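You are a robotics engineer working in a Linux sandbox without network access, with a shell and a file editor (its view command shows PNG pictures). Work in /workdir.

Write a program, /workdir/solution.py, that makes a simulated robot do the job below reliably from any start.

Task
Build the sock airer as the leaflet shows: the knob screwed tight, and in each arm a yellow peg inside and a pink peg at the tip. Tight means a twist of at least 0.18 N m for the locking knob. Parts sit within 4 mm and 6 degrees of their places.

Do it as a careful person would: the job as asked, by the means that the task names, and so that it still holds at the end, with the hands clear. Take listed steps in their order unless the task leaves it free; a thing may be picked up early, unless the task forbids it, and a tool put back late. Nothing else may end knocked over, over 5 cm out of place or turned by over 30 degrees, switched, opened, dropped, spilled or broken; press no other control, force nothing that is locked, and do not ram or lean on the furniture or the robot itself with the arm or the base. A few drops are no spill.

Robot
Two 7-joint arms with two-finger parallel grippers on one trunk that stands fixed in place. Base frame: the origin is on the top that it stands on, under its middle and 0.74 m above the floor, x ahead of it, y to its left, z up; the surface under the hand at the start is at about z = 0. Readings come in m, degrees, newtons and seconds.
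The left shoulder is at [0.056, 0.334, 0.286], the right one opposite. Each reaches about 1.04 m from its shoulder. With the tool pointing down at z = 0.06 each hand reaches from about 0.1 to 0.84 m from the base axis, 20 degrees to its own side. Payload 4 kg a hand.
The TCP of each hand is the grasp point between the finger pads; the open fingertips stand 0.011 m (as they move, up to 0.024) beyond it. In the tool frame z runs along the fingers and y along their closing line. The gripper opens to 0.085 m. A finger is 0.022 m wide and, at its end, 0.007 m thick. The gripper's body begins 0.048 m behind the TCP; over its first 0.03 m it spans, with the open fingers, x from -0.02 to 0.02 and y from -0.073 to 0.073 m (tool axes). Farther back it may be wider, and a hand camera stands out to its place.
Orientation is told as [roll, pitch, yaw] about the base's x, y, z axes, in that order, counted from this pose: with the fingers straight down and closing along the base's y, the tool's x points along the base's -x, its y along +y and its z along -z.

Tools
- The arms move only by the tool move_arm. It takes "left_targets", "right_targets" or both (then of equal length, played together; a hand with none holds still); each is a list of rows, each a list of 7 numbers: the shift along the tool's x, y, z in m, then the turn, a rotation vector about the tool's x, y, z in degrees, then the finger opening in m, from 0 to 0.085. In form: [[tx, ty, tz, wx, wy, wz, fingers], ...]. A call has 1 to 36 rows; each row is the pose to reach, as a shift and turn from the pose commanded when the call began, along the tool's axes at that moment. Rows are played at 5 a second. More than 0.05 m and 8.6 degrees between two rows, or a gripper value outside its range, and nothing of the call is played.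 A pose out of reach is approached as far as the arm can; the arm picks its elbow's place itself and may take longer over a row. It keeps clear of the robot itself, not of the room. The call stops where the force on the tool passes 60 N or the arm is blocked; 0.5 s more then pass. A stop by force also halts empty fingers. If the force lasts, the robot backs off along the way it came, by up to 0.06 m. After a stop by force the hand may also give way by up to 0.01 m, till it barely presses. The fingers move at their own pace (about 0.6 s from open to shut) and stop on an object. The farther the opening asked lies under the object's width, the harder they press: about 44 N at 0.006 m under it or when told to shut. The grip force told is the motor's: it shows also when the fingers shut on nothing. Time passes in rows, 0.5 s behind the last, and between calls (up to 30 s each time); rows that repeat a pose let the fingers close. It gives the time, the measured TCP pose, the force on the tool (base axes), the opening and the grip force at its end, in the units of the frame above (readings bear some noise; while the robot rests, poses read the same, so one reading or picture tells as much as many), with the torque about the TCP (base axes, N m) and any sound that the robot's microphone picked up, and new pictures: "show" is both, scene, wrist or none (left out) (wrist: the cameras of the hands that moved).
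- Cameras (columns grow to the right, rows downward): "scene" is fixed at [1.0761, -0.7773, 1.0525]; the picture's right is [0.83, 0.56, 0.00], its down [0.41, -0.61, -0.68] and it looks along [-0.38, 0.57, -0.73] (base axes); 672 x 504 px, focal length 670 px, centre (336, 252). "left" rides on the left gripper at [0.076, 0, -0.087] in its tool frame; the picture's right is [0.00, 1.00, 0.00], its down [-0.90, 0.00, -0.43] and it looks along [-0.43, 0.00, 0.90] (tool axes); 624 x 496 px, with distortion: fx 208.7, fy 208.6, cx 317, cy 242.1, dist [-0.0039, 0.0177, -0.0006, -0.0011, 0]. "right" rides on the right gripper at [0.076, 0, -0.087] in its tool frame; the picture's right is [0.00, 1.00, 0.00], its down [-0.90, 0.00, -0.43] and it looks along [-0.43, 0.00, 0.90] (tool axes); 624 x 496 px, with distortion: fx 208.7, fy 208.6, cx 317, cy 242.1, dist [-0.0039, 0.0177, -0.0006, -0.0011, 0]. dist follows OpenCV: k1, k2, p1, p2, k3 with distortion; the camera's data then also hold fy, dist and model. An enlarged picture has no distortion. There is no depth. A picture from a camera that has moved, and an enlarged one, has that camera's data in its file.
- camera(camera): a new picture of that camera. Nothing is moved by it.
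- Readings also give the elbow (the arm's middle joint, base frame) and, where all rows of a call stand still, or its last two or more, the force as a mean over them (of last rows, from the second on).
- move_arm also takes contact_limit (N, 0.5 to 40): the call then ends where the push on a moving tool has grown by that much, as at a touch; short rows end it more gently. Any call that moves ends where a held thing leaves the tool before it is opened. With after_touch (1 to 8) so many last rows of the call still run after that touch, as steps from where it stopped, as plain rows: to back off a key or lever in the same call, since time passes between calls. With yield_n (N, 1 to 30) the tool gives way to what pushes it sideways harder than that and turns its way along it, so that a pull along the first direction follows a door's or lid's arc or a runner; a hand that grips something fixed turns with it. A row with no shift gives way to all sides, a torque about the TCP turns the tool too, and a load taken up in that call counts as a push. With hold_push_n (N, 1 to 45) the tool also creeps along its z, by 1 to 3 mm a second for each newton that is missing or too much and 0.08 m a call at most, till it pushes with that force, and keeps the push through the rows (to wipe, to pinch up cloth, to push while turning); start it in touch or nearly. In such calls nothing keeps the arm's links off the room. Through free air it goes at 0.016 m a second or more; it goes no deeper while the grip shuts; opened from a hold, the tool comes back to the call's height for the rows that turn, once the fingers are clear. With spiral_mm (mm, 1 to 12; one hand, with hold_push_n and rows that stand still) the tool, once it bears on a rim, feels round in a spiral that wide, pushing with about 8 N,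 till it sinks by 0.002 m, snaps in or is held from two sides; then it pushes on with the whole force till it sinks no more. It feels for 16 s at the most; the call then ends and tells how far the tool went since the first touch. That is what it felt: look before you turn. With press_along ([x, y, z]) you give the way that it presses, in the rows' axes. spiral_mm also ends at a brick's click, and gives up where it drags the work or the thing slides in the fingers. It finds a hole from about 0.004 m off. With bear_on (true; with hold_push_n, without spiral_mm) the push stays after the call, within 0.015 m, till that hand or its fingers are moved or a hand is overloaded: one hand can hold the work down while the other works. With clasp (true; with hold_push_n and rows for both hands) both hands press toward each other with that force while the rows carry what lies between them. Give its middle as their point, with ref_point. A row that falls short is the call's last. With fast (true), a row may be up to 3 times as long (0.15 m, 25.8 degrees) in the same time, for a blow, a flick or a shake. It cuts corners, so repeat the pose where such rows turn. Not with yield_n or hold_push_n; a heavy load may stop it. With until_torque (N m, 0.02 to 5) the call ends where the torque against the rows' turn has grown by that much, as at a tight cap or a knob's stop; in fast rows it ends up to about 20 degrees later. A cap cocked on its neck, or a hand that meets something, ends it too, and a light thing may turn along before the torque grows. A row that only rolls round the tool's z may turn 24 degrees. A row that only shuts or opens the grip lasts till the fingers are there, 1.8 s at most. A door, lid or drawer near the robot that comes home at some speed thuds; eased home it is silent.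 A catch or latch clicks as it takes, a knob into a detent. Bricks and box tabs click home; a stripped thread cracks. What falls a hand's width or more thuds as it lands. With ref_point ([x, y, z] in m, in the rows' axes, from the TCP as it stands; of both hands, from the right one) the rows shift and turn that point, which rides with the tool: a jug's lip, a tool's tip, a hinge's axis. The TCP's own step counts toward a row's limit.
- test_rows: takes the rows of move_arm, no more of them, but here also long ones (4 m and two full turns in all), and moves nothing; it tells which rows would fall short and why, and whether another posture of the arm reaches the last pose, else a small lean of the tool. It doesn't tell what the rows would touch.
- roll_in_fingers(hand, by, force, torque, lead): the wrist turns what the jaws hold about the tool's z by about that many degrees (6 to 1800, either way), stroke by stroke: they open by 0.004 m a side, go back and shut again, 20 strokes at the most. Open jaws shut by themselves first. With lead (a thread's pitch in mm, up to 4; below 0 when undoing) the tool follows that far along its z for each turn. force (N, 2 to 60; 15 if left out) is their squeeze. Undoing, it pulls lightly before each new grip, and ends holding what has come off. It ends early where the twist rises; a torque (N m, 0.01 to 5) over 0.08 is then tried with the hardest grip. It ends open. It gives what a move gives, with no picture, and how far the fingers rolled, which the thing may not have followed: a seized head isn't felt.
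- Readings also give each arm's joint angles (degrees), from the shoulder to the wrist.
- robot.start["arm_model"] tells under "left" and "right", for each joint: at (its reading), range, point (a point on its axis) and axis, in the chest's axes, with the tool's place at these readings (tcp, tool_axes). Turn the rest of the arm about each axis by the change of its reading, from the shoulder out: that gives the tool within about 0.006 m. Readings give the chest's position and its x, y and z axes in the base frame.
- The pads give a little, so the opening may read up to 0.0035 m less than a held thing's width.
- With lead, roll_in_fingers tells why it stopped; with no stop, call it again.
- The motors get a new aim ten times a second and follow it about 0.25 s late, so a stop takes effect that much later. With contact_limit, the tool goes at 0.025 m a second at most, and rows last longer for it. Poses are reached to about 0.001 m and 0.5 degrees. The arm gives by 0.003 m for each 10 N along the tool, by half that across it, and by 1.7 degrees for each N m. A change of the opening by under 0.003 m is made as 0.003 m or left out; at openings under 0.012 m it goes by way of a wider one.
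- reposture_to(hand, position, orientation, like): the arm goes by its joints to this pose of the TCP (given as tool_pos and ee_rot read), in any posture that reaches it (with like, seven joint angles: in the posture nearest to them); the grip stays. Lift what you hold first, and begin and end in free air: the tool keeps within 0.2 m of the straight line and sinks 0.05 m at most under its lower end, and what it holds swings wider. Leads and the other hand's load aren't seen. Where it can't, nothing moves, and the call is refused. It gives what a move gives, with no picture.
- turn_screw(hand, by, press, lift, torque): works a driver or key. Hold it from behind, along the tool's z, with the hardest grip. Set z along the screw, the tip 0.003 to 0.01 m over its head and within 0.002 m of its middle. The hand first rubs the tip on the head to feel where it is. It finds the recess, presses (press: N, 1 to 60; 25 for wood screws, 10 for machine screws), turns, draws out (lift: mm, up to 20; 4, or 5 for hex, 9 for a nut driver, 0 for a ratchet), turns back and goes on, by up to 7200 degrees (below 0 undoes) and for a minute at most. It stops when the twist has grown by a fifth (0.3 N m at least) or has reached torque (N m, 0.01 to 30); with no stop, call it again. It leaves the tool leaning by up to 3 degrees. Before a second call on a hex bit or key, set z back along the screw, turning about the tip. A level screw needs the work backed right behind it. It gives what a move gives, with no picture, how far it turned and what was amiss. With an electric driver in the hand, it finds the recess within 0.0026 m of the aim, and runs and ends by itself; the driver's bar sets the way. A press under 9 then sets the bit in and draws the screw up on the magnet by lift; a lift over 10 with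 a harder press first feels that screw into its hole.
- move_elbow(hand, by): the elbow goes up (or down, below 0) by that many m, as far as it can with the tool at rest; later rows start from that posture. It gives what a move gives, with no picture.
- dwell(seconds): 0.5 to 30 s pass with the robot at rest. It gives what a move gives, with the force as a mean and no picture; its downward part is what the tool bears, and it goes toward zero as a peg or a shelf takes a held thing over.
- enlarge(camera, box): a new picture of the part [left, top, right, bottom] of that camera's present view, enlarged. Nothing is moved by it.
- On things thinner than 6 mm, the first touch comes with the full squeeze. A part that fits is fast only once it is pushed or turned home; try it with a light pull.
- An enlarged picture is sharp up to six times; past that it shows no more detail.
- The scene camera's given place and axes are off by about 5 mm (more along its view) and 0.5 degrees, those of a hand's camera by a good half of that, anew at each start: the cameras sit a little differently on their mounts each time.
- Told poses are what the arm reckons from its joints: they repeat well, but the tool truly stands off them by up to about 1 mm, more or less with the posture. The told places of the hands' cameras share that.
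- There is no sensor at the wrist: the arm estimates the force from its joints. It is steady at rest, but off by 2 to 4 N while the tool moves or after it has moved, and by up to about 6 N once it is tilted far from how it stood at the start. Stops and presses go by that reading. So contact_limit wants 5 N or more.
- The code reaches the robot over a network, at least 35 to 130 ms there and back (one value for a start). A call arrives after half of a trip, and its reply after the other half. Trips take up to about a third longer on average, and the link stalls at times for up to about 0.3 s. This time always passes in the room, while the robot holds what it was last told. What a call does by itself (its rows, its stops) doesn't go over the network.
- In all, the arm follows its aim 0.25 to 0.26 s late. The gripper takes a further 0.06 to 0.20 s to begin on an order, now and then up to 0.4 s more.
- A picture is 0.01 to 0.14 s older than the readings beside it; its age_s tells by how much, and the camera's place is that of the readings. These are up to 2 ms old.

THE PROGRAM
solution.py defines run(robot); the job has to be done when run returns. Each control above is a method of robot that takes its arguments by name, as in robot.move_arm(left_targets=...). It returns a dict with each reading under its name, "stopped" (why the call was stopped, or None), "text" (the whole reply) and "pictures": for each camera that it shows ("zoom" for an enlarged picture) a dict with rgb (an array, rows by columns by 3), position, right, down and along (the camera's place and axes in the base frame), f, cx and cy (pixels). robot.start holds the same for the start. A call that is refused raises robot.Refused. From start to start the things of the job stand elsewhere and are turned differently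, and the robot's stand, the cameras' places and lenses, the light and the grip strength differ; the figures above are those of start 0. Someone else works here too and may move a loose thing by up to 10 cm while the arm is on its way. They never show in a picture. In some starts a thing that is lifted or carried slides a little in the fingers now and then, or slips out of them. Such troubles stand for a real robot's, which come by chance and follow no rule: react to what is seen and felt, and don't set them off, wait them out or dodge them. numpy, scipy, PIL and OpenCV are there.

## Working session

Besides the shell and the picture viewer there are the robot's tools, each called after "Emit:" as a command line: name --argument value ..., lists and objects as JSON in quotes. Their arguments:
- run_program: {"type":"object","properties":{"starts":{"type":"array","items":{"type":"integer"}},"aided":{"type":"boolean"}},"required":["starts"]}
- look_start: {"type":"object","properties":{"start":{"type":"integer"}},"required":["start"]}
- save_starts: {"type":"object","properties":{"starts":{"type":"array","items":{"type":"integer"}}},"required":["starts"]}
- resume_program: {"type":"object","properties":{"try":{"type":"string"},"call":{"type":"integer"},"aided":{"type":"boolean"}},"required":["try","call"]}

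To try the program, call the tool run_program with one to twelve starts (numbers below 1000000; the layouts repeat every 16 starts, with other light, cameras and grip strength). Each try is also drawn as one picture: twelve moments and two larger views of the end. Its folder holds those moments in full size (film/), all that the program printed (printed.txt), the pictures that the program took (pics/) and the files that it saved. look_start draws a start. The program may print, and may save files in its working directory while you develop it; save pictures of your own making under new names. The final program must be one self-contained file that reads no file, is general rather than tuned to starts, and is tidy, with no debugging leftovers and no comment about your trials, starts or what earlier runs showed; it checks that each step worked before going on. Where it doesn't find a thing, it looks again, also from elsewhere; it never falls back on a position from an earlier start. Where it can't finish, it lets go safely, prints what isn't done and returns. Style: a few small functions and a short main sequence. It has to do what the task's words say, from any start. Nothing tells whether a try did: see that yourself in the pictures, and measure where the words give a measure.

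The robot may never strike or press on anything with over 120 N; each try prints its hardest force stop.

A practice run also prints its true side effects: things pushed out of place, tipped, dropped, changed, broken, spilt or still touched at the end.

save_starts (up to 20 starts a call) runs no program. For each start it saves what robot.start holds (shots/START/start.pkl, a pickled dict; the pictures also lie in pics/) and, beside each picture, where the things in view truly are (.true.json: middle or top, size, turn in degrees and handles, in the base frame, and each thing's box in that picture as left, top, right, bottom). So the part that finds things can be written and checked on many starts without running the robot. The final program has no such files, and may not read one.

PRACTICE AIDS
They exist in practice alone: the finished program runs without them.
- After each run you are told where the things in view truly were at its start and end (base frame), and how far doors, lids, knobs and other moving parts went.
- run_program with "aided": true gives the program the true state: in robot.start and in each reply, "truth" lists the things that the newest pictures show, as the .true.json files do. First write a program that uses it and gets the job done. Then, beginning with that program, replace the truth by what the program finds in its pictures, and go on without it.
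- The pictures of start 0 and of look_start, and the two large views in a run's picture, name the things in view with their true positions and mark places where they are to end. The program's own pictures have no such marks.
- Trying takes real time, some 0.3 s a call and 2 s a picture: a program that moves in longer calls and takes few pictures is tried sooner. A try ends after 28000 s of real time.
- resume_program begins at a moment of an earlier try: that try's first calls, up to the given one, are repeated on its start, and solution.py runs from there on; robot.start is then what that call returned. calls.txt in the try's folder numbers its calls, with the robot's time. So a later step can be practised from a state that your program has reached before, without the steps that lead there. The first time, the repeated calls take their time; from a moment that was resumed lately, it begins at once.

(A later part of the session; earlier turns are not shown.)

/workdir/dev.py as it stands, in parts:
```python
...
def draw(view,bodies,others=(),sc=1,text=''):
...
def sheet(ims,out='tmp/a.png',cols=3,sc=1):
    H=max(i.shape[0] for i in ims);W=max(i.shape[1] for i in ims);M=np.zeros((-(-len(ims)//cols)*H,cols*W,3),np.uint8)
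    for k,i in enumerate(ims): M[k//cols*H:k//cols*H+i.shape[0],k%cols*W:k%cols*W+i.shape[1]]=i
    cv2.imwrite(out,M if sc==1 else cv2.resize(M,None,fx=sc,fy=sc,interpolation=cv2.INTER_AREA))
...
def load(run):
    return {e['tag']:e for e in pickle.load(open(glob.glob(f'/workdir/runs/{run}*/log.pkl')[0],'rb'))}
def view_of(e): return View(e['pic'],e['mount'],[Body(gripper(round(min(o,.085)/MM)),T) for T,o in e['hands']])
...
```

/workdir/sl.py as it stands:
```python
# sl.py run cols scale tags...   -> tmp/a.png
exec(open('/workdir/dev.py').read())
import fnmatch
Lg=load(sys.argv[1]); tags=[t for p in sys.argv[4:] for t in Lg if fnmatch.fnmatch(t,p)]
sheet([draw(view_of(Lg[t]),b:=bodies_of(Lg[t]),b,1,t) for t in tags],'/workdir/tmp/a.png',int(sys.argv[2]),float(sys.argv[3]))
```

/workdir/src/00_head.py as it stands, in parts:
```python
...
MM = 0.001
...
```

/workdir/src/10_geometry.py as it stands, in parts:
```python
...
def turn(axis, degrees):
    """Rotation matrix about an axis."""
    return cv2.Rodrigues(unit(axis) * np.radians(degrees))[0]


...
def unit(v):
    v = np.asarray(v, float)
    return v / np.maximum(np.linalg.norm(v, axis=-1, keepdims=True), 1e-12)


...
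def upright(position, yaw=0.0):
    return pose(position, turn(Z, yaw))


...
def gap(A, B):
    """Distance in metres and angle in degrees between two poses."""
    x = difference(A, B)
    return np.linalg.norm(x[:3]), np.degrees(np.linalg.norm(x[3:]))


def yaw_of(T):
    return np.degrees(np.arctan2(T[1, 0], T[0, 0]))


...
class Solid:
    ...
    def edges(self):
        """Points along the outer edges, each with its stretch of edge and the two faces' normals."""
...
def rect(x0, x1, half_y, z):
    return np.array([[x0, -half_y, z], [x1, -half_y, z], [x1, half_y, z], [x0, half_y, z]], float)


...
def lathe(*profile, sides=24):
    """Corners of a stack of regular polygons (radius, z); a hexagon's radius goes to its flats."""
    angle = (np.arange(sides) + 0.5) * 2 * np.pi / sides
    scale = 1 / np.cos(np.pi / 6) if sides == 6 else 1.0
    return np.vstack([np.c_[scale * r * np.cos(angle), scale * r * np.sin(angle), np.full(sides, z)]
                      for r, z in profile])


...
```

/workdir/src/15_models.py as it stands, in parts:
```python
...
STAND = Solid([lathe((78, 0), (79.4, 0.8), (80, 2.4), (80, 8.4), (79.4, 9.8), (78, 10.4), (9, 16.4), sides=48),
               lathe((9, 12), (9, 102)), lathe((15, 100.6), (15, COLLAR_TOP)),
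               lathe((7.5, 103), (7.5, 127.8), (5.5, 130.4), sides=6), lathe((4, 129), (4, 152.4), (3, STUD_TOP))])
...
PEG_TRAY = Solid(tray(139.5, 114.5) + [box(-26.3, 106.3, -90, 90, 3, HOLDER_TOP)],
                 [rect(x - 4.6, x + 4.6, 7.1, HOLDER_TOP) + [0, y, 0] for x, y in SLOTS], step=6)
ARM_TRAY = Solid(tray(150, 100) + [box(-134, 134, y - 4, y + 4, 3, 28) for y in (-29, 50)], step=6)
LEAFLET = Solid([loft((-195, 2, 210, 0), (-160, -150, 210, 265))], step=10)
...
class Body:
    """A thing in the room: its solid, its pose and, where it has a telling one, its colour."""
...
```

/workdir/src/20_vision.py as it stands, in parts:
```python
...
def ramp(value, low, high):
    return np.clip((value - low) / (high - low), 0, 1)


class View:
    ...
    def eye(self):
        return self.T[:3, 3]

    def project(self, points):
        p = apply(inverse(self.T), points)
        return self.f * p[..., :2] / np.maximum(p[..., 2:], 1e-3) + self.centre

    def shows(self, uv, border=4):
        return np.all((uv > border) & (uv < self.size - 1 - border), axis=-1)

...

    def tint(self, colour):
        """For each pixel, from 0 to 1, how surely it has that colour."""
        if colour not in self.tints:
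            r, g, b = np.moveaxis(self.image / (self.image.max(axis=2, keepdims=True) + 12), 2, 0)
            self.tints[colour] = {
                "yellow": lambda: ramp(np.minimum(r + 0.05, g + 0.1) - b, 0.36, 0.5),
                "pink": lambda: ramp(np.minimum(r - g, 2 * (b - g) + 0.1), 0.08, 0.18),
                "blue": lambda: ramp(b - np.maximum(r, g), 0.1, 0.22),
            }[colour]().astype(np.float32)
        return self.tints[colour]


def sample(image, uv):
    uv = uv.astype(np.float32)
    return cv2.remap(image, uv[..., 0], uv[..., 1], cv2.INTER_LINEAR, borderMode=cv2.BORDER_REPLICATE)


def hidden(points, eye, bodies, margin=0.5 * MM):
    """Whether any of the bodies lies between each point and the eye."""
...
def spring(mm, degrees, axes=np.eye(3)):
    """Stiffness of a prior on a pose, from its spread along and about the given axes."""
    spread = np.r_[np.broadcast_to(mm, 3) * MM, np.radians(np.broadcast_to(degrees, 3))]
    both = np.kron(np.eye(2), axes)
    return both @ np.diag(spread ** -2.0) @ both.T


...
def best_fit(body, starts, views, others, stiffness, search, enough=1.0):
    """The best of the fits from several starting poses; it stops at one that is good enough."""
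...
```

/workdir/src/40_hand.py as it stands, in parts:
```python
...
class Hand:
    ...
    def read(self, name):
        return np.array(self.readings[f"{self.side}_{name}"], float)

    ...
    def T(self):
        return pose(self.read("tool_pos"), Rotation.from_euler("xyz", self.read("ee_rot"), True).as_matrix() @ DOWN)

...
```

Emit:
run_program --starts '[16,17,18,20,23,24,25,27,29,30]' --aided true

```text
start 16: the program ran to its end; ended at 35 s after 27 calls; force stops 0; side effects: none; picture: runs/010_start16/film.png
truly, at the start (base frame, m): airer stand middle [0.565, -0.019, 0.077], turned -172.0 degrees; airer hub middle [0.445, 0.195, 0.017], turned 90.0 degrees; airer arm middle [0.621, -0.416, 0.017], turned 169.0 degrees; yellow sock peg middle [0.613, 0.097, 0.024], turned 153.0 degrees; pink sock peg middle [0.615, 0.223, 0.029], turned 90.0 degrees; airer arm middle [0.591, -0.337, 0.023], turned 96.0 degrees; yellow sock peg middle [0.615, 0.267, 0.029], turned 90.0 degrees; pink sock peg middle [0.615, 0.311, 0.029], turned 90.0 degrees; airer arm middle [0.545, -0.345, 0.023], turned 96.0 degrees; yellow sock peg middle [0.57, 0.223, 0.029], turned 90.0 degrees; pink sock peg middle [0.541, 0.118, 0.024], turned -131.0 degrees; airer arm middle [0.5, -0.371, 0.023], turned 87.0 degrees; yellow sock peg middle [0.57, 0.311, 0.029], turned 90.0 degrees; pink sock peg middle [0.57, 0.267, 0.029], turned 90.0 degrees; airer arm middle [0.454, -0.354, 0.023], turned 96.0 degrees; yellow sock peg middle [0.525, 0.179, 0.029], turned 90.0 degrees
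truly, at the end (base frame, m): airer stand middle [0.565, -0.019, 0.077], turned -172.0 degrees; airer hub middle [0.445, 0.195, 0.017], turned 90.0 degrees; airer arm middle [0.621, -0.416, 0.017], turned 169.0 degrees; yellow sock peg middle [0.613, 0.097, 0.024], turned 153.0 degrees; pink sock peg middle [0.615, 0.223, 0.029], turned 90.0 degrees; airer arm middle [0.591, -0.337, 0.023], turned 96.0 degrees; yellow sock peg middle [0.615, 0.267, 0.029], turned 90.0 degrees; pink sock peg middle [0.615, 0.311, 0.029], turned 90.0 degrees; airer arm middle [0.545, -0.345, 0.023], turned 96.0 degrees; yellow sock peg middle [0.57, 0.223, 0.029], turned 90.0 degrees; pink sock peg middle [0.541, 0.118, 0.024], turned -131.0 degrees; airer arm middle [0.5, -0.371, 0.023], turned 87.0 degrees; yellow sock peg middle [0.57, 0.311, 0.029], turned 90.0 degrees; pink sock peg middle [0.57, 0.267, 0.029], turned 90.0 degrees; airer arm middle [0.454, -0.354, 0.023], turned 96.0 degrees; yellow sock peg middle [0.525, 0.179, 0.029], turned 90.0 degrees
[37.7 14.7  3.8 79.5 -1.  85.9  0.9] 10.8
[16.9 14.8 23.3 80.4 -5.8 85.9  6. ] 14.5
[-11.4  16.4  40.5  80.8 -10.9  86.6  11.5] 18.4
[-47.7  15.2 -10.2  79.2   2.6  85.9  -2.3] 20.7
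[-21.3  17.3 -29.9  78.8   8.7  86.2  -8.2] 25.2
[  4.3  19.8 -45.1  78.6  14.2  87.3 -13.6] 29.6
real 37.62032127380371

start 17: the program ran to its end; ended at 37 s after 27 calls; force stops 0; side effects: none; picture: runs/010_start17/film.png
truly, at the start (base frame, m): airer stand middle [0.499, -0.08, 0.077], turned 110.0 degrees; airer hub middle [0.404, 0.17, 0.017], turned 92.0 degrees; airer arm middle [0.591, -0.428, 0.008], turned -99.0 degrees; yellow sock peg middle [0.557, 0.096, 0.024], turned -137.0 degrees; pink sock peg middle [0.565, 0.223, 0.029], turned 90.0 degrees; airer arm middle [0.541, -0.33, 0.023], turned 90.0 degrees; yellow sock peg middle [0.565, 0.267, 0.029], turned 90.0 degrees; pink sock peg middle [0.565, 0.311, 0.029], turned 90.0 degrees; airer arm middle [0.495, -0.33, 0.023], turned 90.0 degrees; yellow sock peg middle [0.52, 0.223, 0.029], turned 90.0 degrees; pink sock peg middle [0.417, 0.099, 0.024], turned -114.0 degrees; airer arm middle [0.449, -0.33, 0.023], turned 90.0 degrees; yellow sock peg middle [0.52, 0.311, 0.029], turned 90.0 degrees; pink sock peg middle [0.52, 0.267, 0.029], turned 90.0 degrees; airer arm middle [0.403, -0.33, 0.023], turned 90.0 degrees; yellow sock peg middle [0.502, 0.123, 0.019], turned -74.0 degrees
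truly, at the end (base frame, m): airer stand middle [0.499, -0.08, 0.077], turned 110.0 degrees; airer hub middle [0.404, 0.17, 0.017], turned 92.0 degrees; airer arm middle [0.591, -0.428, 0.008], turned -99.0 degrees; yellow sock peg middle [0.557, 0.096, 0.024], turned -137.0 degrees; pink sock peg middle [0.565, 0.223, 0.029], turned 90.0 degrees; airer arm middle [0.541, -0.33, 0.023], turned 90.0 degrees; yellow sock peg middle [0.565, 0.267, 0.029], turned 90.0 degrees; pink sock peg middle [0.565, 0.311, 0.029], turned 90.0 degrees; airer arm middle [0.495, -0.33, 0.023], turned 90.0 degrees; yellow sock peg middle [0.52, 0.223, 0.029], turned 90.0 degrees; pink sock peg middle [0.417, 0.099, 0.024], turned -114.0 degrees; airer arm middle [0.449, -0.33, 0.023], turned 90.0 degrees; yellow sock peg middle [0.52, 0.311, 0.029], turned 90.0 degrees; pink sock peg middle [0.52, 0.267, 0.029], turned 90.0 degrees; airer arm middle [0.403, -0.33, 0.023], turned 90.0 degrees; yellow sock peg middle [0.502, 0.123, 0.019], turned -74.0 degrees
[ 27.4  15.2 -10.3  79.1   2.8  86.   -2.7] 11.0
[ 3.9 14.6  6.  79.9 -1.9 85.6  2.3] 15.0
[-21.4  14.7  25.2  80.6  -6.   85.9   6.2] 20.0
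[-62.   17.3 -30.9  78.7   8.9  86.3  -8.2] 23.8
[-31.6  20.6 -46.9  78.1  15.   87.7 -14.1] 27.9
[ -3.1  23.6 -58.9  78.7  20.3  88.5 -18.9] 31.8
real 35.805962324142456

start 18: the program ran to its end; ended at 35 s after 27 calls; force stops 0; side effects: none; picture: runs/010_start18/film.png
truly, at the start (base frame, m): airer stand middle [0.582, -0.104, 0.077], turned -117.0 degrees; airer hub middle [0.445, 0.145, 0.017], turned 90.0 degrees; airer arm middle [0.656, -0.304, 0.02], turned -107.0 degrees; yellow sock peg middle [0.615, 0.129, 0.029], turned 90.0 degrees; pink sock peg middle [0.615, 0.173, 0.029], turned 90.0 degrees; airer arm middle [0.615, -0.44, 0.02], turned 82.0 degrees; yellow sock peg middle [0.615, 0.217, 0.029], turned 90.0 degrees; pink sock peg middle [0.575, 0.373, 0.024], turned 160.0 degrees; airer arm middle [0.553, -0.385, 0.023], turned 90.0 degrees; yellow sock peg middle [0.57, 0.173, 0.029], turned 90.0 degrees; pink sock peg middle [0.57, 0.129, 0.029], turned 90.0 degrees; airer arm middle [0.507, -0.385, 0.023], turned 90.0 degrees; yellow sock peg middle [0.57, 0.261, 0.029], turned 90.0 degrees; pink sock peg middle [0.57, 0.217, 0.029], turned 90.0 degrees; airer arm middle [0.461, -0.385, 0.023], turned 90.0 degrees; yellow sock peg middle [0.525, 0.129, 0.029], turned 90.0 degrees
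truly, at the end (base frame, m): airer stand middle [0.582, -0.104, 0.077], turned -117.0 degrees; airer hub middle [0.445, 0.145, 0.017], turned 90.0 degrees; airer arm middle [0.656, -0.304, 0.02], turned -107.0 degrees; yellow sock peg middle [0.615, 0.129, 0.029], turned 90.0 degrees; pink sock peg middle [0.615, 0.173, 0.029], turned 90.0 degrees; airer arm middle [0.615, -0.44, 0.02], turned 82.0 degrees; yellow sock peg middle [0.615, 0.217, 0.029], turned 90.0 degrees; pink sock peg middle [0.575, 0.373, 0.024], turned 160.0 degrees; airer arm middle [0.553, -0.385, 0.023], turned 90.0 degrees; yellow sock peg middle [0.57, 0.173, 0.029], turned 90.0 degrees; pink sock peg middle [0.57, 0.129, 0.029], turned 90.0 degrees; airer arm middle [0.507, -0.385, 0.023], turned 90.0 degrees; yellow sock peg middle [0.57, 0.261, 0.029], turned 90.0 degrees; pink sock peg middle [0.57, 0.217, 0.029], turned 90.0 degrees; airer arm middle [0.461, -0.385, 0.023], turned 90.0 degrees; yellow sock peg middle [0.525, 0.129, 0.029], turned 90.0 degrees
[28.7 14.8 -8.3 79.6  2.1 85.6 -1.9] 10.9
[ 5.6 14.1  7.9 80.4 -1.9 85.4  1.9] 14.8
[-20.7  14.8  27.1  81.   -7.   85.7   7.1] 18.9
[-45.9  15.2  -8.1  79.1   2.3  86.   -2. ] 21.5
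[-19.3  16.8 -27.5  78.9   8.   86.2  -7.5] 25.4
[  7.1  19.2 -40.4  78.1  12.2  87.3 -11.6] 29.3
real 37.24627947807312

start 20: the program ran to its end; ended at 37 s after 27 calls; force stops 0; side effects: none; picture: runs/010_start20/film.png
truly, at the start (base frame, m): airer stand middle [0.5, -0.073, 0.077], turned -46.0 degrees; airer hub middle [0.395, 0.195, 0.017], turned 90.0 degrees; airer arm middle [0.588, -0.358, 0.023], turned 94.0 degrees; yellow sock peg middle [0.565, 0.179, 0.029], turned 90.0 degrees; pink sock peg middle [0.565, 0.223, 0.029], turned 90.0 degrees; airer arm middle [0.542, -0.361, 0.023], turned 94.0 degrees; yellow sock peg middle [0.565, 0.267, 0.029], turned 90.0 degrees; pink sock peg middle [0.429, 0.422, 0.024], turned -180.0 degrees; airer arm middle [0.497, -0.365, 0.023], turned 94.0 degrees; yellow sock peg middle [0.52, 0.223, 0.029], turned 90.0 degrees; pink sock peg middle [0.52, 0.179, 0.029], turned 90.0 degrees; airer arm middle [0.451, -0.368, 0.023], turned 94.0 degrees; yellow sock peg middle [0.495, 0.411, 0.024], turned -108.0 degrees; pink sock peg middle [0.52, 0.267, 0.029], turned 90.0 degrees; airer arm middle [0.405, -0.371, 0.023], turned 94.0 degrees; yellow sock peg middle [0.475, 0.179, 0.029], turned 90.0 degrees
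truly, at the end (base frame, m): airer stand middle [0.5, -0.073, 0.077], turned -46.0 degrees; airer hub middle [0.395, 0.195, 0.017], turned 90.0 degrees; airer arm middle [0.588, -0.358, 0.023], turned 94.0 degrees; yellow sock peg middle [0.565, 0.179, 0.029], turned 90.0 degrees; pink sock peg middle [0.565, 0.223, 0.029], turned 90.0 degrees; airer arm middle [0.542, -0.361, 0.023], turned 94.0 degrees; yellow sock peg middle [0.565, 0.267, 0.029], turned 90.0 degrees; pink sock peg middle [0.429, 0.422, 0.024], turned -180.0 degrees; airer arm middle [0.497, -0.365, 0.023], turned 94.0 degrees; yellow sock peg middle [0.52, 0.223, 0.029], turned 90.0 degrees; pink sock peg middle [0.52, 0.179, 0.029], turned 90.0 degrees; airer arm middle [0.451, -0.368, 0.023], turned 94.0 degrees; yellow sock peg middle [0.495, 0.411, 0.024], turned -108.0 degrees; pink sock peg middle [0.52, 0.267, 0.029], turned 90.0 degrees; airer arm middle [0.405, -0.371, 0.023], turned 94.0 degrees; yellow sock peg middle [0.475, 0.179, 0.029], turned 90.0 degrees
[28.2 15.1 -9.  79.4  2.2 85.7 -2. ] 10.9
[ 5.4 14.6  7.3 79.7 -1.6 85.7  2. ] 14.7
[-20.7  15.   26.4  80.5  -6.8  85.9   7. ] 19.3
[  9.9  34.7  91.5  81.  -34.9  98.5  36.2] 22.4
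[ 50.   37.1  95.3  81.1 -37.5 100.3  38.5] 27.1
[ 84.9  38.9  98.   81.2 -39.5 101.9  40.6] 30.8
real 40.43335199356079

start 23: the program ran to its end; ended at 35 s after 27 calls; force stops 0; side effects: none; picture: runs/010_start23/film.png
truly, at the start (base frame, m): airer stand middle [0.403, -0.011, 0.077], turned -164.0 degrees; airer hub middle [0.212, 0.134, 0.017], turned 135.0 degrees; airer arm middle [0.732, -0.113, 0.023], turned 143.0 degrees; yellow sock peg middle [0.344, 0.243, 0.029], turned 135.0 degrees; pink sock peg middle [0.312, 0.274, 0.029], turned 135.0 degrees; airer arm middle [0.705, -0.149, 0.023], turned 143.0 degrees; yellow sock peg middle [0.281, 0.306, 0.029], turned 135.0 degrees; pink sock peg middle [0.25, 0.337, 0.029], turned 135.0 degrees; airer arm middle [0.677, -0.186, 0.023], turned 143.0 degrees; yellow sock peg middle [0.281, 0.243, 0.029], turned 135.0 degrees; pink sock peg middle [0.317, 0.165, 0.028], turned 153.0 degrees; airer arm middle [0.57, -0.175, 0.017], turned -128.0 degrees; yellow sock peg middle [0.204, 0.346, 0.028], turned -156.0 degrees; pink sock peg middle [0.25, 0.274, 0.029], turned 135.0 degrees; airer arm middle [0.622, -0.26, 0.023], turned 143.0 degrees; yellow sock peg middle [0.308, 0.119, 0.024], turned -47.0 degrees
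truly, at the end (base frame, m): airer stand middle [0.403, -0.011, 0.077], turned -164.0 degrees; airer hub middle [0.212, 0.134, 0.017], turned 135.0 degrees; airer arm middle [0.732, -0.113, 0.023], turned 143.0 degrees; yellow sock peg middle [0.344, 0.243, 0.029], turned 135.0 degrees; pink sock peg middle [0.312, 0.274, 0.029], turned 135.0 degrees; airer arm middle [0.705, -0.149, 0.023], turned 143.0 degrees; yellow sock peg middle [0.281, 0.306, 0.029], turned 135.0 degrees; pink sock peg middle [0.25, 0.337, 0.029], turned 135.0 degrees; airer arm middle [0.677, -0.186, 0.023], turned 143.0 degrees; yellow sock peg middle [0.281, 0.243, 0.029], turned 135.0 degrees; pink sock peg middle [0.317, 0.165, 0.028], turned 153.0 degrees; airer arm middle [0.57, -0.175, 0.017], turned -128.0 degrees; yellow sock peg middle [0.204, 0.346, 0.028], turned -156.0 degrees; pink sock peg middle [0.25, 0.274, 0.029], turned 135.0 degrees; airer arm middle [0.622, -0.26, 0.023], turned 143.0 degrees; yellow sock peg middle [0.308, 0.119, 0.024], turned -47.0 degrees
[47.3 14.7 17.1 80.  -4.4 86.   4.4] 9.0
[24.9 15.7 34.8 80.7 -9.  86.3  9.3] 12.9
[ -3.6  18.8  52.9  80.5 -14.9  88.2  15.5] 17.1
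[-30.7  14.6  13.   80.   -3.3  85.8   3.8] 19.8
[-4.6 14.9 -5.9 79.2  1.6 85.9 -1.2] 24.6
[ 19.3  16.2 -22.2  79.1   6.7  86.   -6.4] 29.1
real 42.25502872467041

start 24: the program ran to its end; ended at 34 s after 27 calls; force stops 0; side effects: none; picture: runs/010_start24/film.png
truly, at the start (base frame, m): airer stand middle [0.441, -0.004, 0.077], turned -121.0 degrees; airer hub middle [0.212, 0.134, 0.017], turned 135.0 degrees; airer arm middle [0.72, -0.164, 0.01], turned 45.0 degrees; yellow sock peg middle [0.374, 0.162, 0.024], turned 153.0 degrees; pink sock peg middle [0.313, 0.274, 0.029], turned 135.0 degrees; airer arm middle [0.622, -0.123, 0.01], turned -117.0 degrees; yellow sock peg middle [0.281, 0.305, 0.029], turned 135.0 degrees; pink sock peg middle [0.25, 0.337, 0.029], turned 135.0 degrees; airer arm middle [0.694, -0.231, 0.023], turned 136.0 degrees; yellow sock peg middle [0.281, 0.243, 0.029], turned 135.0 degrees; pink sock peg middle [0.338, 0.188, 0.028], turned -140.0 degrees; airer arm middle [0.643, -0.241, 0.023], turned 135.0 degrees; yellow sock peg middle [0.187, 0.32, 0.028], turned -79.0 degrees; pink sock peg middle [0.25, 0.274, 0.029], turned 135.0 degrees; airer arm middle [0.61, -0.273, 0.023], turned 135.0 degrees; yellow sock peg middle [0.303, 0.084, 0.024], turned 87.0 degrees
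truly, at the end (base frame, m): airer stand middle [0.441, -0.004, 0.077], turned -121.0 degrees; airer hub middle [0.212, 0.134, 0.017], turned 135.0 degrees; airer arm middle [0.72, -0.164, 0.01], turned 45.0 degrees; yellow sock peg middle [0.374, 0.162, 0.024], turned 153.0 degrees; pink sock peg middle [0.313, 0.274, 0.029], turned 135.0 degrees; airer arm middle [0.622, -0.123, 0.01], turned -117.0 degrees; yellow sock peg middle [0.281, 0.305, 0.029], turned 135.0 degrees; pink sock peg middle [0.25, 0.337, 0.029], turned 135.0 degrees; airer arm middle [0.694, -0.231, 0.023], turned 136.0 degrees; yellow sock peg middle [0.281, 0.243, 0.029], turned 135.0 degrees; pink sock peg middle [0.338, 0.188, 0.028], turned -140.0 degrees; airer arm middle [0.643, -0.241, 0.023], turned 135.0 degrees; yellow sock peg middle [0.187, 0.32, 0.028], turned -79.0 degrees; pink sock peg middle [0.25, 0.274, 0.029], turned 135.0 degrees; airer arm middle [0.61, -0.273, 0.023], turned 135.0 degrees; yellow sock peg middle [0.303, 0.084, 0.024], turned 87.0 degrees
[45.9 14.5 15.1 80.1 -3.9 85.7  4.1] 10.9
[22.9 15.7 32.3 80.2 -8.7 86.6  9.1] 14.5
[ -4.5  17.9  50.9  81.1 -13.9  87.2  14.5] 18.5
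[-63.9  17.8 -33.7  78.6   9.7  86.4  -9.2] 20.9
[-33.7  21.2 -50.6  78.5  16.7  87.8 -15.8] 24.7
[ -2.9  24.2 -59.3  78.2  20.8  89.2 -19.7] 28.4
real 42.11977696418762

start 25: the program ran to its end; ended at 35 s after 27 calls; force stops 0; side effects: none; picture: runs/010_start25/film.png
truly, at the start (base frame, m): airer stand middle [0.449, 0.061, 0.077], turned -61.0 degrees; airer hub middle [0.212, 0.134, 0.017], turned 135.0 degrees; airer arm middle [0.736, -0.125, 0.023], turned 138.0 degrees; yellow sock peg middle [0.383, 0.198, 0.024], turned 97.0 degrees; pink sock peg middle [0.312, 0.274, 0.029], turned 135.0 degrees; airer arm middle [0.705, -0.159, 0.023], turned 138.0 degrees; yellow sock peg middle [0.281, 0.306, 0.029], turned 135.0 degrees; pink sock peg middle [0.218, 0.389, 0.024], turned 21.0 degrees; airer arm middle [0.679, -0.199, 0.023], turned 151.0 degrees; yellow sock peg middle [0.281, 0.243, 0.029], turned 135.0 degrees; pink sock peg middle [0.32, 0.169, 0.028], turned 153.0 degrees; airer arm middle [0.644, -0.228, 0.023], turned 138.0 degrees; yellow sock peg middle [0.183, 0.405, 0.024], turned 9.0 degrees; pink sock peg middle [0.25, 0.274, 0.029], turned 135.0 degrees; airer arm middle [0.614, -0.262, 0.023], turned 138.0 degrees; yellow sock peg middle [0.28, 0.18, 0.029], turned 135.0 degrees
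truly, at the end (base frame, m): airer stand middle [0.449, 0.061, 0.077], turned -61.0 degrees; airer hub middle [0.212, 0.134, 0.017], turned 135.0 degrees; airer arm middle [0.736, -0.125, 0.023], turned 138.0 degrees; yellow sock peg middle [0.383, 0.198, 0.024], turned 97.0 degrees; pink sock peg middle [0.312, 0.274, 0.029], turned 135.0 degrees; airer arm middle [0.705, -0.159, 0.023], turned 138.0 degrees; yellow sock peg middle [0.281, 0.306, 0.029], turned 135.0 degrees; pink sock peg middle [0.218, 0.389, 0.024], turned 21.0 degrees; airer arm middle [0.679, -0.199, 0.023], turned 151.0 degrees; yellow sock peg middle [0.281, 0.243, 0.029], turned 135.0 degrees; pink sock peg middle [0.32, 0.169, 0.028], turned 153.0 degrees; airer arm middle [0.644, -0.228, 0.023], turned 138.0 degrees; yellow sock peg middle [0.183, 0.405, 0.024], turned 9.0 degrees; pink sock peg middle [0.25, 0.274, 0.029], turned 135.0 degrees; airer arm middle [0.614, -0.262, 0.023], turned 138.0 degrees; yellow sock peg middle [0.28, 0.18, 0.029], turned 135.0 degrees
[48.8 14.6 18.6 80.3 -4.4 85.7  4.4] 8.8
[26.  15.8 36.3 80.8 -9.5 86.4  9.9] 12.5
[ -2.5  18.4  53.8  81.2 -14.9  87.4  15.3] 17.0
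[-11.4  16.1  39.6  80.8  -9.9  86.5  10.5] 20.0
[16.4 14.9 22.7 80.4 -5.6 85.8  6.2] 24.5
[37.7 14.4  3.7 79.9 -0.8 85.5  1.2] 28.9
real 34.138343811035156

start 27: the program ran to its end; ended at 37 s after 27 calls; force stops 0; side effects: none; picture: runs/010_start27/film.png
truly, at the start (base frame, m): airer stand middle [0.52, -0.084, 0.077], turned -84.0 degrees; airer hub middle [0.445, 0.145, 0.017], turned 90.0 degrees; airer arm middle [0.628, -0.403, 0.023], turned 96.0 degrees; yellow sock peg middle [0.615, 0.129, 0.029], turned 90.0 degrees; pink sock peg middle [0.615, 0.173, 0.029], turned 90.0 degrees; airer arm middle [0.557, -0.312, 0.008], turned -19.0 degrees; yellow sock peg middle [0.615, 0.217, 0.029], turned 90.0 degrees; pink sock peg middle [0.615, 0.261, 0.029], turned 90.0 degrees; airer arm middle [0.542, -0.442, 0.023], turned -70.0 degrees; yellow sock peg middle [0.57, 0.173, 0.029], turned 90.0 degrees; pink sock peg middle [0.57, 0.129, 0.029], turned 90.0 degrees; airer arm middle [0.49, -0.418, 0.023], turned 96.0 degrees; yellow sock peg middle [0.57, 0.261, 0.029], turned 90.0 degrees; pink sock peg middle [0.57, 0.217, 0.029], turned 90.0 degrees; airer arm middle [0.445, -0.422, 0.023], turned 96.0 degrees; yellow sock peg middle [0.489, 0.026, 0.005], turned 176.0 degrees
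truly, at the end (base frame, m): airer stand middle [0.52, -0.084, 0.077], turned -84.0 degrees; airer hub middle [0.445, 0.145, 0.017], turned 90.0 degrees; airer arm middle [0.628, -0.403, 0.023], turned 96.0 degrees; yellow sock peg middle [0.615, 0.129, 0.029], turned 90.0 degrees; pink sock peg middle [0.615, 0.173, 0.029], turned 90.0 degrees; airer arm middle [0.557, -0.312, 0.008], turned -19.0 degrees; yellow sock peg middle [0.615, 0.217, 0.029], turned 90.0 degrees; pink sock peg middle [0.615, 0.261, 0.029], turned 90.0 degrees; airer arm middle [0.542, -0.442, 0.023], turned -70.0 degrees; yellow sock peg middle [0.57, 0.173, 0.029], turned 90.0 degrees; pink sock peg middle [0.57, 0.129, 0.029], turned 90.0 degrees; airer arm middle [0.49, -0.418, 0.023], turned 96.0 degrees; yellow sock peg middle [0.57, 0.261, 0.029], turned 90.0 degrees; pink sock peg middle [0.57, 0.217, 0.029], turned 90.0 degrees; airer arm middle [0.445, -0.422, 0.023], turned 96.0 degrees; yellow sock peg middle [0.489, 0.026, 0.005], turned 176.0 degrees
[ 19.5  15.9 -21.2  79.2   5.7  85.7  -5.2] 11.1
[-3.2 14.5 -4.3 79.8  1.1 85.5 -0.8] 15.7
[-28.7  14.7  16.   80.   -4.4  85.8   4.8] 19.9
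[-49.2  15.3 -12.1  79.2   3.   85.8  -2.6] 23.3
[-22.2  17.2 -31.3  79.    9.   86.   -8.6] 27.5
[  3.7  20.  -45.9  78.6  14.3  87.2 -13.6] 31.3
real 44.014893531799316

start 29: the program ran to its end; ended at 38 s after 27 calls; force stops 0; side effects: none; picture: runs/010_start29/film.png
truly, at the start (base frame, m): airer stand middle [0.409, -0.019, 0.077], turned 15.0 degrees; airer hub middle [0.147, 0.392, 0.013], turned 161.0 degrees; airer arm middle [0.741, -0.129, 0.022], turned -58.0 degrees; yellow sock peg middle [0.344, 0.243, 0.029], turned 135.0 degrees; pink sock peg middle [0.313, 0.274, 0.029], turned 135.0 degrees; airer arm middle [0.661, -0.014, 0.01], turned 30.0 degrees; yellow sock peg middle [0.281, 0.305, 0.029], turned 135.0 degrees; pink sock peg middle [0.25, 0.337, 0.029], turned 135.0 degrees; airer arm middle [0.662, -0.168, 0.023], turned 130.0 degrees; yellow sock peg middle [0.281, 0.243, 0.029], turned 135.0 degrees; pink sock peg middle [0.378, 0.156, 0.024], turned -167.0 degrees; airer arm middle [0.627, -0.198, 0.023], turned 130.0 degrees; yellow sock peg middle [0.218, 0.305, 0.029], turned 135.0 degrees; pink sock peg middle [0.25, 0.274, 0.029], turned 135.0 degrees; airer arm middle [0.592, -0.228, 0.023], turned 130.0 degrees; yellow sock peg middle [0.305, 0.093, 0.024], turned -172.0 degrees
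truly, at the end (base frame, m): airer stand middle [0.409, -0.019, 0.077], turned 15.0 degrees; airer hub middle [0.147, 0.392, 0.013], turned 161.0 degrees; airer arm middle [0.741, -0.129, 0.022], turned -58.0 degrees; yellow sock peg middle [0.344, 0.243, 0.029], turned 135.0 degrees; pink sock peg middle [0.313, 0.274, 0.029], turned 135.0 degrees; airer arm middle [0.661, -0.014, 0.01], turned 30.0 degrees; yellow sock peg middle [0.281, 0.305, 0.029], turned 135.0 degrees; pink sock peg middle [0.25, 0.337, 0.029], turned 135.0 degrees; airer arm middle [0.662, -0.168, 0.023], turned 130.0 degrees; yellow sock peg middle [0.281, 0.243, 0.029], turned 135.0 degrees; pink sock peg middle [0.378, 0.156, 0.024], turned -167.0 degrees; airer arm middle [0.627, -0.198, 0.023], turned 130.0 degrees; yellow sock peg middle [0.218, 0.305, 0.029], turned 135.0 degrees; pink sock peg middle [0.25, 0.274, 0.029], turned 135.0 degrees; airer arm middle [0.592, -0.228, 0.023], turned 130.0 degrees; yellow sock peg middle [0.305, 0.093, 0.024], turned -172.0 degrees
[54.8 15.3 27.5 80.1 -7.2 86.6  7.3] 10.9
[ 31.8  17.2  45.4  80.5 -12.2  87.4  12.9] 14.9
[  0.8  20.7  60.9  81.  -18.1  88.9  19.1] 19.1
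[-63.4  18.  -33.5  78.4  10.1  86.9  -9.5] 21.6
[-34.   21.1 -50.6  78.7  16.6  87.5 -15.4] 26.4
[ -3.4  23.6 -59.3  78.3  20.2  89.  -19. ] 31.7
real 45.83427143096924

start 30: the program ran to its end; ended at 33 s after 27 calls; force stops 0; side effects: none; picture: runs/010_start30/film.png
truly, at the start (base frame, m): airer stand middle [0.478, 0.037, 0.077], turned 107.0 degrees; airer hub middle [0.156, 0.4, 0.013], turned -153.0 degrees; airer arm middle [0.751, -0.133, 0.023], turned 133.0 degrees; yellow sock peg middle [0.373, 0.187, 0.024], turned 80.0 degrees; pink sock peg middle [0.313, 0.274, 0.029], turned 135.0 degrees; airer arm middle [0.718, -0.164, 0.023], turned 133.0 degrees; yellow sock peg middle [0.281, 0.305, 0.029], turned 135.0 degrees; pink sock peg middle [0.25, 0.337, 0.029], turned 135.0 degrees; airer arm middle [0.684, -0.195, 0.023], turned 133.0 degrees; yellow sock peg middle [0.281, 0.243, 0.029], turned 135.0 degrees; pink sock peg middle [0.334, 0.15, 0.024], turned 119.0 degrees; airer arm middle [0.65, -0.226, 0.023], turned 133.0 degrees; yellow sock peg middle [0.218, 0.305, 0.029], turned 135.0 degrees; pink sock peg middle [0.25, 0.274, 0.029], turned 135.0 degrees; airer arm middle [0.617, -0.258, 0.023], turned 133.0 degrees; yellow sock peg middle [0.27, 0.143, 0.028], turned 101.0 degrees
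truly, at the end (base frame, m): airer stand middle [0.478, 0.037, 0.077], turned 107.0 degrees; airer hub middle [0.156, 0.4, 0.013], turned -153.0 degrees; airer arm middle [0.751, -0.133, 0.023], turned 133.0 degrees; yellow sock peg middle [0.373, 0.187, 0.024], turned 80.0 degrees; pink sock peg middle [0.313, 0.274, 0.029], turned 135.0 degrees; airer arm middle [0.718, -0.164, 0.023], turned 133.0 degrees; yellow sock peg middle [0.281, 0.305, 0.029], turned 135.0 degrees; pink sock peg middle [0.25, 0.337, 0.029], turned 135.0 degrees; airer arm middle [0.684, -0.195, 0.023], turned 133.0 degrees; yellow sock peg middle [0.281, 0.243, 0.029], turned 135.0 degrees; pink sock peg middle [0.334, 0.15, 0.024], turned 119.0 degrees; airer arm middle [0.65, -0.226, 0.023], turned 133.0 degrees; yellow sock peg middle [0.218, 0.305, 0.029], turned 135.0 degrees; pink sock peg middle [0.25, 0.274, 0.029], turned 135.0 degrees; airer arm middle [0.617, -0.258, 0.023], turned 133.0 degrees; yellow sock peg middle [0.27, 0.143, 0.028], turned 101.0 degrees
[50.  14.9 20.8 80.1 -5.3 86.1  5.3] 8.8
[ 27.4  16.1  38.8  81.1 -10.6  86.1  10.9] 12.4
[ -1.8  19.3  55.4  80.7 -15.7  88.2  16.4] 16.9
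[-10.8  16.3  40.7  80.9 -10.5  86.4  11.2] 19.2
[17.7 14.9 24.1 80.6 -5.7 85.6  5.8] 23.7
[38.6 14.4  5.  80.  -1.1 85.4  1.5] 28.1
real 36.123319149017334
```

```bash
cd /workdir; ls runs
```

```text
002_start12
003_start12
004_start12
005_start12
006_start12
007_start12
008_start12
009_start12
010_start16
010_start17
010_start18
010_start20
010_start23
010_start24
010_start25
010_start27
010_start29
010_start30
```

```bash
cd /workdir
python3 sl.py 010_start29 4 0.6 'right*' 'left*'
```

```text
(no output)
```

View /workdir/tmp/a.png

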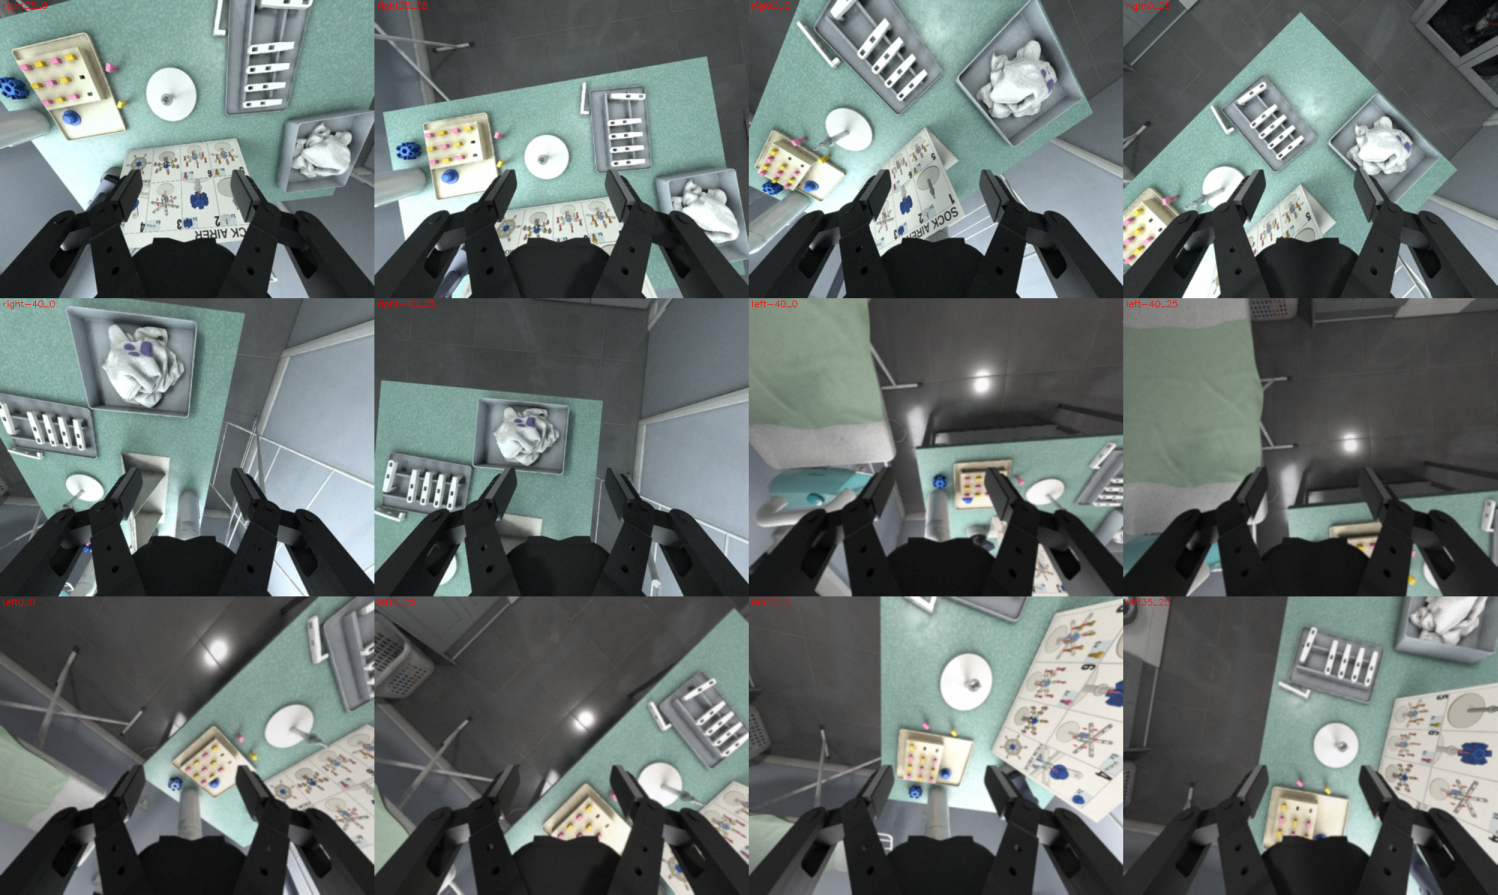

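```bash
cd /workdir && python3 - <<'E'
s=open('src/20_vision.py').read()
s=s.replace('''    def tint(self, colour):''','''    def rays(self, uv):
        uv = np.asarray(uv, float)
        return unit(np.concatenate([(uv - self.centre) / self.f, np.ones_like(uv[..., :1])], axis=-1) @ self.T[:3, :3].T)

    def ground(self, uv, z):
        """Where the pixels' rays come down to a height."""
        rays = self.rays(uv)
        return self.eye + rays * (z - self.eye[2]) / np.minimum(rays[..., 2:], -0.05)

    def cover(self, bodies, margin):
        """A coarse mask of the pixels whose view of the table the bodies block."""
        uv = np.moveaxis(np.mgrid[1.5:self.size[0]:4, 1.5:self.size[1]:4], 0, 2).transpose(1, 0, 2)
        mask = hidden(self.ground(uv, 0.0).reshape(-1, 3), self.eye, bodies, margin).reshape(uv.shape[:2])
        return np.kron(mask, np.ones((4, 4), bool))[:self.size[1], :self.size[0]]

    @cached_property
    def tone(self):
        """A picture in which the green table is dark, grey things lighter and white ones lightest."""
        r, g = np.log(self.image[..., 0] + 12), np.log(self.image[..., 1] + 12)
        return r + 1.5 * np.minimum(r - g, 0.1)

    def tint(self, colour):''')
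open('src/20_vision.py','w').write(s)
E
cat > src/50_search.py <<'E'
# ---------------------------------------------------------------- searching pictures for things

def outline(corners, step, closed=True):
    """For each side of a counter-clockwise polygon in mm: points along it, and the way that it faces."""
    corners = np.array(corners, float)[:, :2]
    return [(np.linspace(a, b, 2 * int(np.ceil(np.linalg.norm(b - a) / step)) + 1)[1::2] * MM,
             np.degrees(np.arctan2(a[0] - b[0], b[1] - a[1])))
            for a, b in zip(corners, np.roll(corners, -1, axis=0)[:None if closed else -1])]


class Chart:
    """The views laid flat at one height: for 24 directions, how surely the tone falls that way in each cell."""

    def __init__(self, views, blocking, z, centre, half, cell, slack):
        x, y = (np.arange(c - h, c + h, cell) for c, h in zip(centre, half))
        self.cell, self.grid = cell, np.stack(np.broadcast_arrays(x[:, None], y, z), axis=2)
        total, weight = np.zeros((24, len(x), len(y)), np.float32), np.full((len(x), len(y)), 1e-3, np.float32)
        for view in views:
            uv = view.project(self.grid)
            free = view.shows(uv) * (1 - sample(view.cover([*view.hands, *blocking], 0.004).astype(np.float32), uv))
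            free *= unit(view.eye - self.grid)[..., 2] ** 3
            tone = sample(view.tone, uv)
            fall = -cv2.Sobel(tone, -1, 0, 1) / 8, -cv2.Sobel(tone, -1, 1, 0) / 8
            size = np.hypot(*fall) + 1e-6
            sure = size ** 2 / (size ** 2 + 0.05 ** 2)
            for k, angle in enumerate(np.radians(np.arange(0, 360, 15), dtype=np.float32)):
                aligned = ramp((fall[0] * np.cos(angle) + fall[1] * np.sin(angle)) / size, 0.88, 0.97)
                total[k] += free * cv2.dilate(sure * aligned, np.ones((slack, slack)))
            weight += free
        self.edges = total / weight

    def matches(self, sides, yaws, apart, count):
        """The places and turns at which an outline fits best, as (score, pose)."""
        pad = int(max(np.linalg.norm(points, axis=1).max() for points, _ in sides) / self.cell) + 2
        edges, (rows, columns) = np.pad(self.edges, ((0, 0), (pad, pad), (pad, pad))), self.edges.shape[1:]
        best, turned = np.zeros((2, rows, columns), np.float32)
        for yaw in yaws:
            score = 0
            for points, facing in sides:
                layer = edges[round((facing + yaw) / 15) % 24]
                cells = np.rint(points @ turn(Z, yaw)[:2, :2].T / self.cell).astype(int) + pad
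                score = score + np.sqrt(sum(layer[i:i + rows, j:j + columns] for i, j in cells) / len(cells))
            turned[score > best] = yaw
            best = np.maximum(best, score)
        smooth, found = cv2.GaussianBlur(best, (0, 0), 1.2), []
        for _ in range(count):
            at = np.unravel_index(smooth.argmax(), smooth.shape)
            found.append((best[at] / len(sides), upright(self.grid[at] * [1, 1, 0], turned[at])))
            smooth[np.linalg.norm(self.grid - self.grid[at], axis=2) < apart] = 0
        return found


Fixture = namedtuple("Fixture", "solid sides yaws flips")
FIXTURES = {
    "leaflet": Fixture(LEAFLET, outline([(-20, -212), (0, -210), (0, -70), (0, 70), (0, 210), (-20, 212)], 16, False),
                       range(-100, 101, 2), [0]),
    "stand": Fixture(STAND, outline(lathe((80, 0)), 30), [0], [0]),
    "peg tray": Fixture(PEG_TRAY, outline(rect(-139.5, 139.5, 114.5, 0), 25), range(0, 180, 2), [0, 180]),
    "arm tray": Fixture(ARM_TRAY, outline(rect(-150, 150, 100, 0), 25), range(0, 180, 2), [0, 180]),
}


def standing(mm, degrees):
    """Stiffness of the prior on a thing that stands on the table."""
    return spring((mm, mm, 0.5), (0.1, 0.1, degrees))


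def find_fixture(fixture, chart, views, others):
    """The best fit of a fixture among the places where the chart shows its outline."""
    starts = [T @ upright((0, 0, 0), flip) for _, T in chart.matches(fixture.sides, fixture.yaws, 0.03, 3)
              for flip in fixture.flips]
    return best_fit(Body(fixture.solid, starts[0]), starts, views, others, standing(10, 5), 6.0)
E
cat > tmp/t3.py <<'E'
exec(open('/workdir/dev.py').read())
tags=['right35_0','right35_25','right0_0','left0_0','left35_0','left35_25']
ims=[]
for s in (16,17,18,20,23,24,25,27,29,30):
    Lg=load(f'010_start{s}'); V=[view_of(Lg[t]) for t in tags]
    t=time.time(); ch=Chart(V,[],.008,(.45,0),(.48,.76),.004,3); t1=time.time()-t
    found=[]; out=[]
    for n,fx in FIXTURES.items():
        t=time.time(); m=ch.matches(fx.sides,fx.yaws,.03,3); t2=time.time()-t
        f=find_fixture(fx,ch,V,found); found.append(Body(fx.solid,f.T))
        out.append(f"{n} {np.array([a for a,_ in m])} {f.T[:2,3]*1e3} {yaw_of(f.T):.0f} d{gap(f.T,m[0][1])[0]*1e3:.0f} s{f.score:.2f} t{t2:.1f}/{time.time()-t-t2:.1f}")
    print(s,round(t1,1),' | '.join(out))
    ims+=[draw(V[0],found,found,1,str(s))]
sheet(ims,'tmp/a.png',4,.6)
E
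python3 tmp/t3.py
```

```text
16 0.3 leaflet [0.89 0.83 0.82] [292.69  -6.39] -4 d3 s0.61 t0.1/0.2 | stand [0.99 0.68 0.6 ] [565.33 -16.29] -0 d1 s0.51 t0.0/0.6 | peg tray [0.94 0.78 0.74] [533.07 248.59] 0 d1 s0.55 t0.1/0.7 | arm tray [0.85 0.82 0.78] [ 523.77 -339.76] 6 d2 s0.58 t0.1/0.6
17 0.3 leaflet [0.9  0.87 0.86] [275.85 -12.62] -5 d2 s0.74 t0.1/0.2 | stand [0.99 0.68 0.68] [498.84 -76.24] -2 d1 s0.81 t0.0/0.5 | peg tray [0.96 0.8  0.77] [480.47 247.15] -0 d2 s0.70 t0.1/0.7 | arm tray [0.88 0.86 0.79] [ 477.12 -323.79] 0 d3 s0.64 t0.1/0.7
18 0.3 leaflet [0.89 0.85 0.85] [322.91 -60.01] -8 d4 s0.56 t0.1/0.2 | stand [0.99 0.72 0.63] [ 577.05 -107.22] 2 d1 s0.66 t0.0/0.4 | peg tray [0.96 0.81 0.74] [532.76 191.03] 0 d2 s0.64 t0.1/0.7 | arm tray [0.9  0.8  0.79] [ 527.63 -383.58] 0 d2 s0.56 t0.1/0.6
20 0.3 leaflet [0.91 0.83 0.82] [280.37 -24.02] 4 d5 s0.67 t0.1/0.2 | stand [0.99 0.7  0.7 ] [497.2  -74.84] 1 d3 s0.53 t0.0/0.4 | peg tray [0.96 0.82 0.72] [480.65 250.97] 0 d3 s0.59 t0.1/0.7 | arm tray [0.88 0.81 0.81] [ 471.09 -358.06] 4 d2 s0.54 t0.1/0.6
23 0.3 leaflet [0.94 0.8  0.8 ] [ 355.08 -171.14] 43 d3 s0.72 t0.1/0.2 | stand [0.99 0.69 0.64] [402.38 -11.69] 1 d1 s0.80 t0.0/0.5 | peg tray [0.95 0.85 0.82] [236.64 228.3 ] 45 d3 s0.68 t0.1/0.6 | arm tray [0.88 0.83 0.77] [ 653.2 -202.1] 54 d2 s0.59 t0.1/0.6
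24 0.3 leaflet [0.92 0.83 0.84] [ 267.46 -132.26] 42 d3 s0.71 t0.1/0.2 | stand [0.99 0.74 0.73] [439.99  -7.36] -1 d2 s0.82 t0.0/0.5 | peg tray [0.96 0.82 0.81] [235.12 226.81] 45 d2 s0.66 t0.1/0.6 | arm tray [0.94 0.84 0.83] [ 656.1  -223.37] 44 d2 s0.65 t0.1/0.6
25 0.3 leaflet [0.99 0.83 0.79] [ 291.34 -184.6 ] 47 d2 s0.76 t0.1/0.2 | stand [0.99 0.71 0.72] [449.37  61.43] -0 d2 s0.85 t0.0/0.5 | peg tray [0.93 0.83 0.81] [237.15 230.62] 45 d2 s0.70 t0.1/0.7 | arm tray [0.91 0.84 0.79] [ 659.59 -207.32] 48 d2 s0.60 t0.1/0.6
27 0.3 leaflet [0.93 0.84 0.83] [299.15 -68.6 ] 1 d3 s0.64 t0.1/0.2 | stand [0.99 0.73 0.69] [522.02 -86.52] 1 d1 s0.70 t0.0/0.4 | peg tray [0.96 0.81 0.77] [532.59 192.61] -0 d2 s0.64 t0.1/0.7 | arm tray [0.9  0.82 0.76] [ 508.74 -415.21] 5 d3 s0.58 t0.1/0.6
29 0.3 leaflet [0.9  0.87 0.82] [ 277.41 -133.6 ] 43 d2 s0.62 t0.1/0.2 | stand [0.99 0.74 0.72] [405.39 -19.64] 1 d1 s0.73 t0.0/0.5 | peg tray [0.93 0.86 0.83] [236.46 230.19] 45 d3 s0.62 t0.1/0.6 | arm tray [0.89 0.81 0.78] [ 638.13 -180.13] 40 d0 s0.63 t0.1/0.6
30 0.3 leaflet [0.91 0.76 0.79] [ 323.65 -138.55] 43 d3 s0.65 t0.1/0.2 | stand [0.99 0.74 0.72] [478.89  38.72] -1 d2 s0.77 t0.0/0.5 | peg tray [0.94 0.84 0.81] [237.68 230.41] 45 d2 s0.63 t0.1/0.6 | arm tray [0.9  0.84 0.85] [ 666.09 -209.97] 43 d2 s0.54 t0.1/0.6
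```

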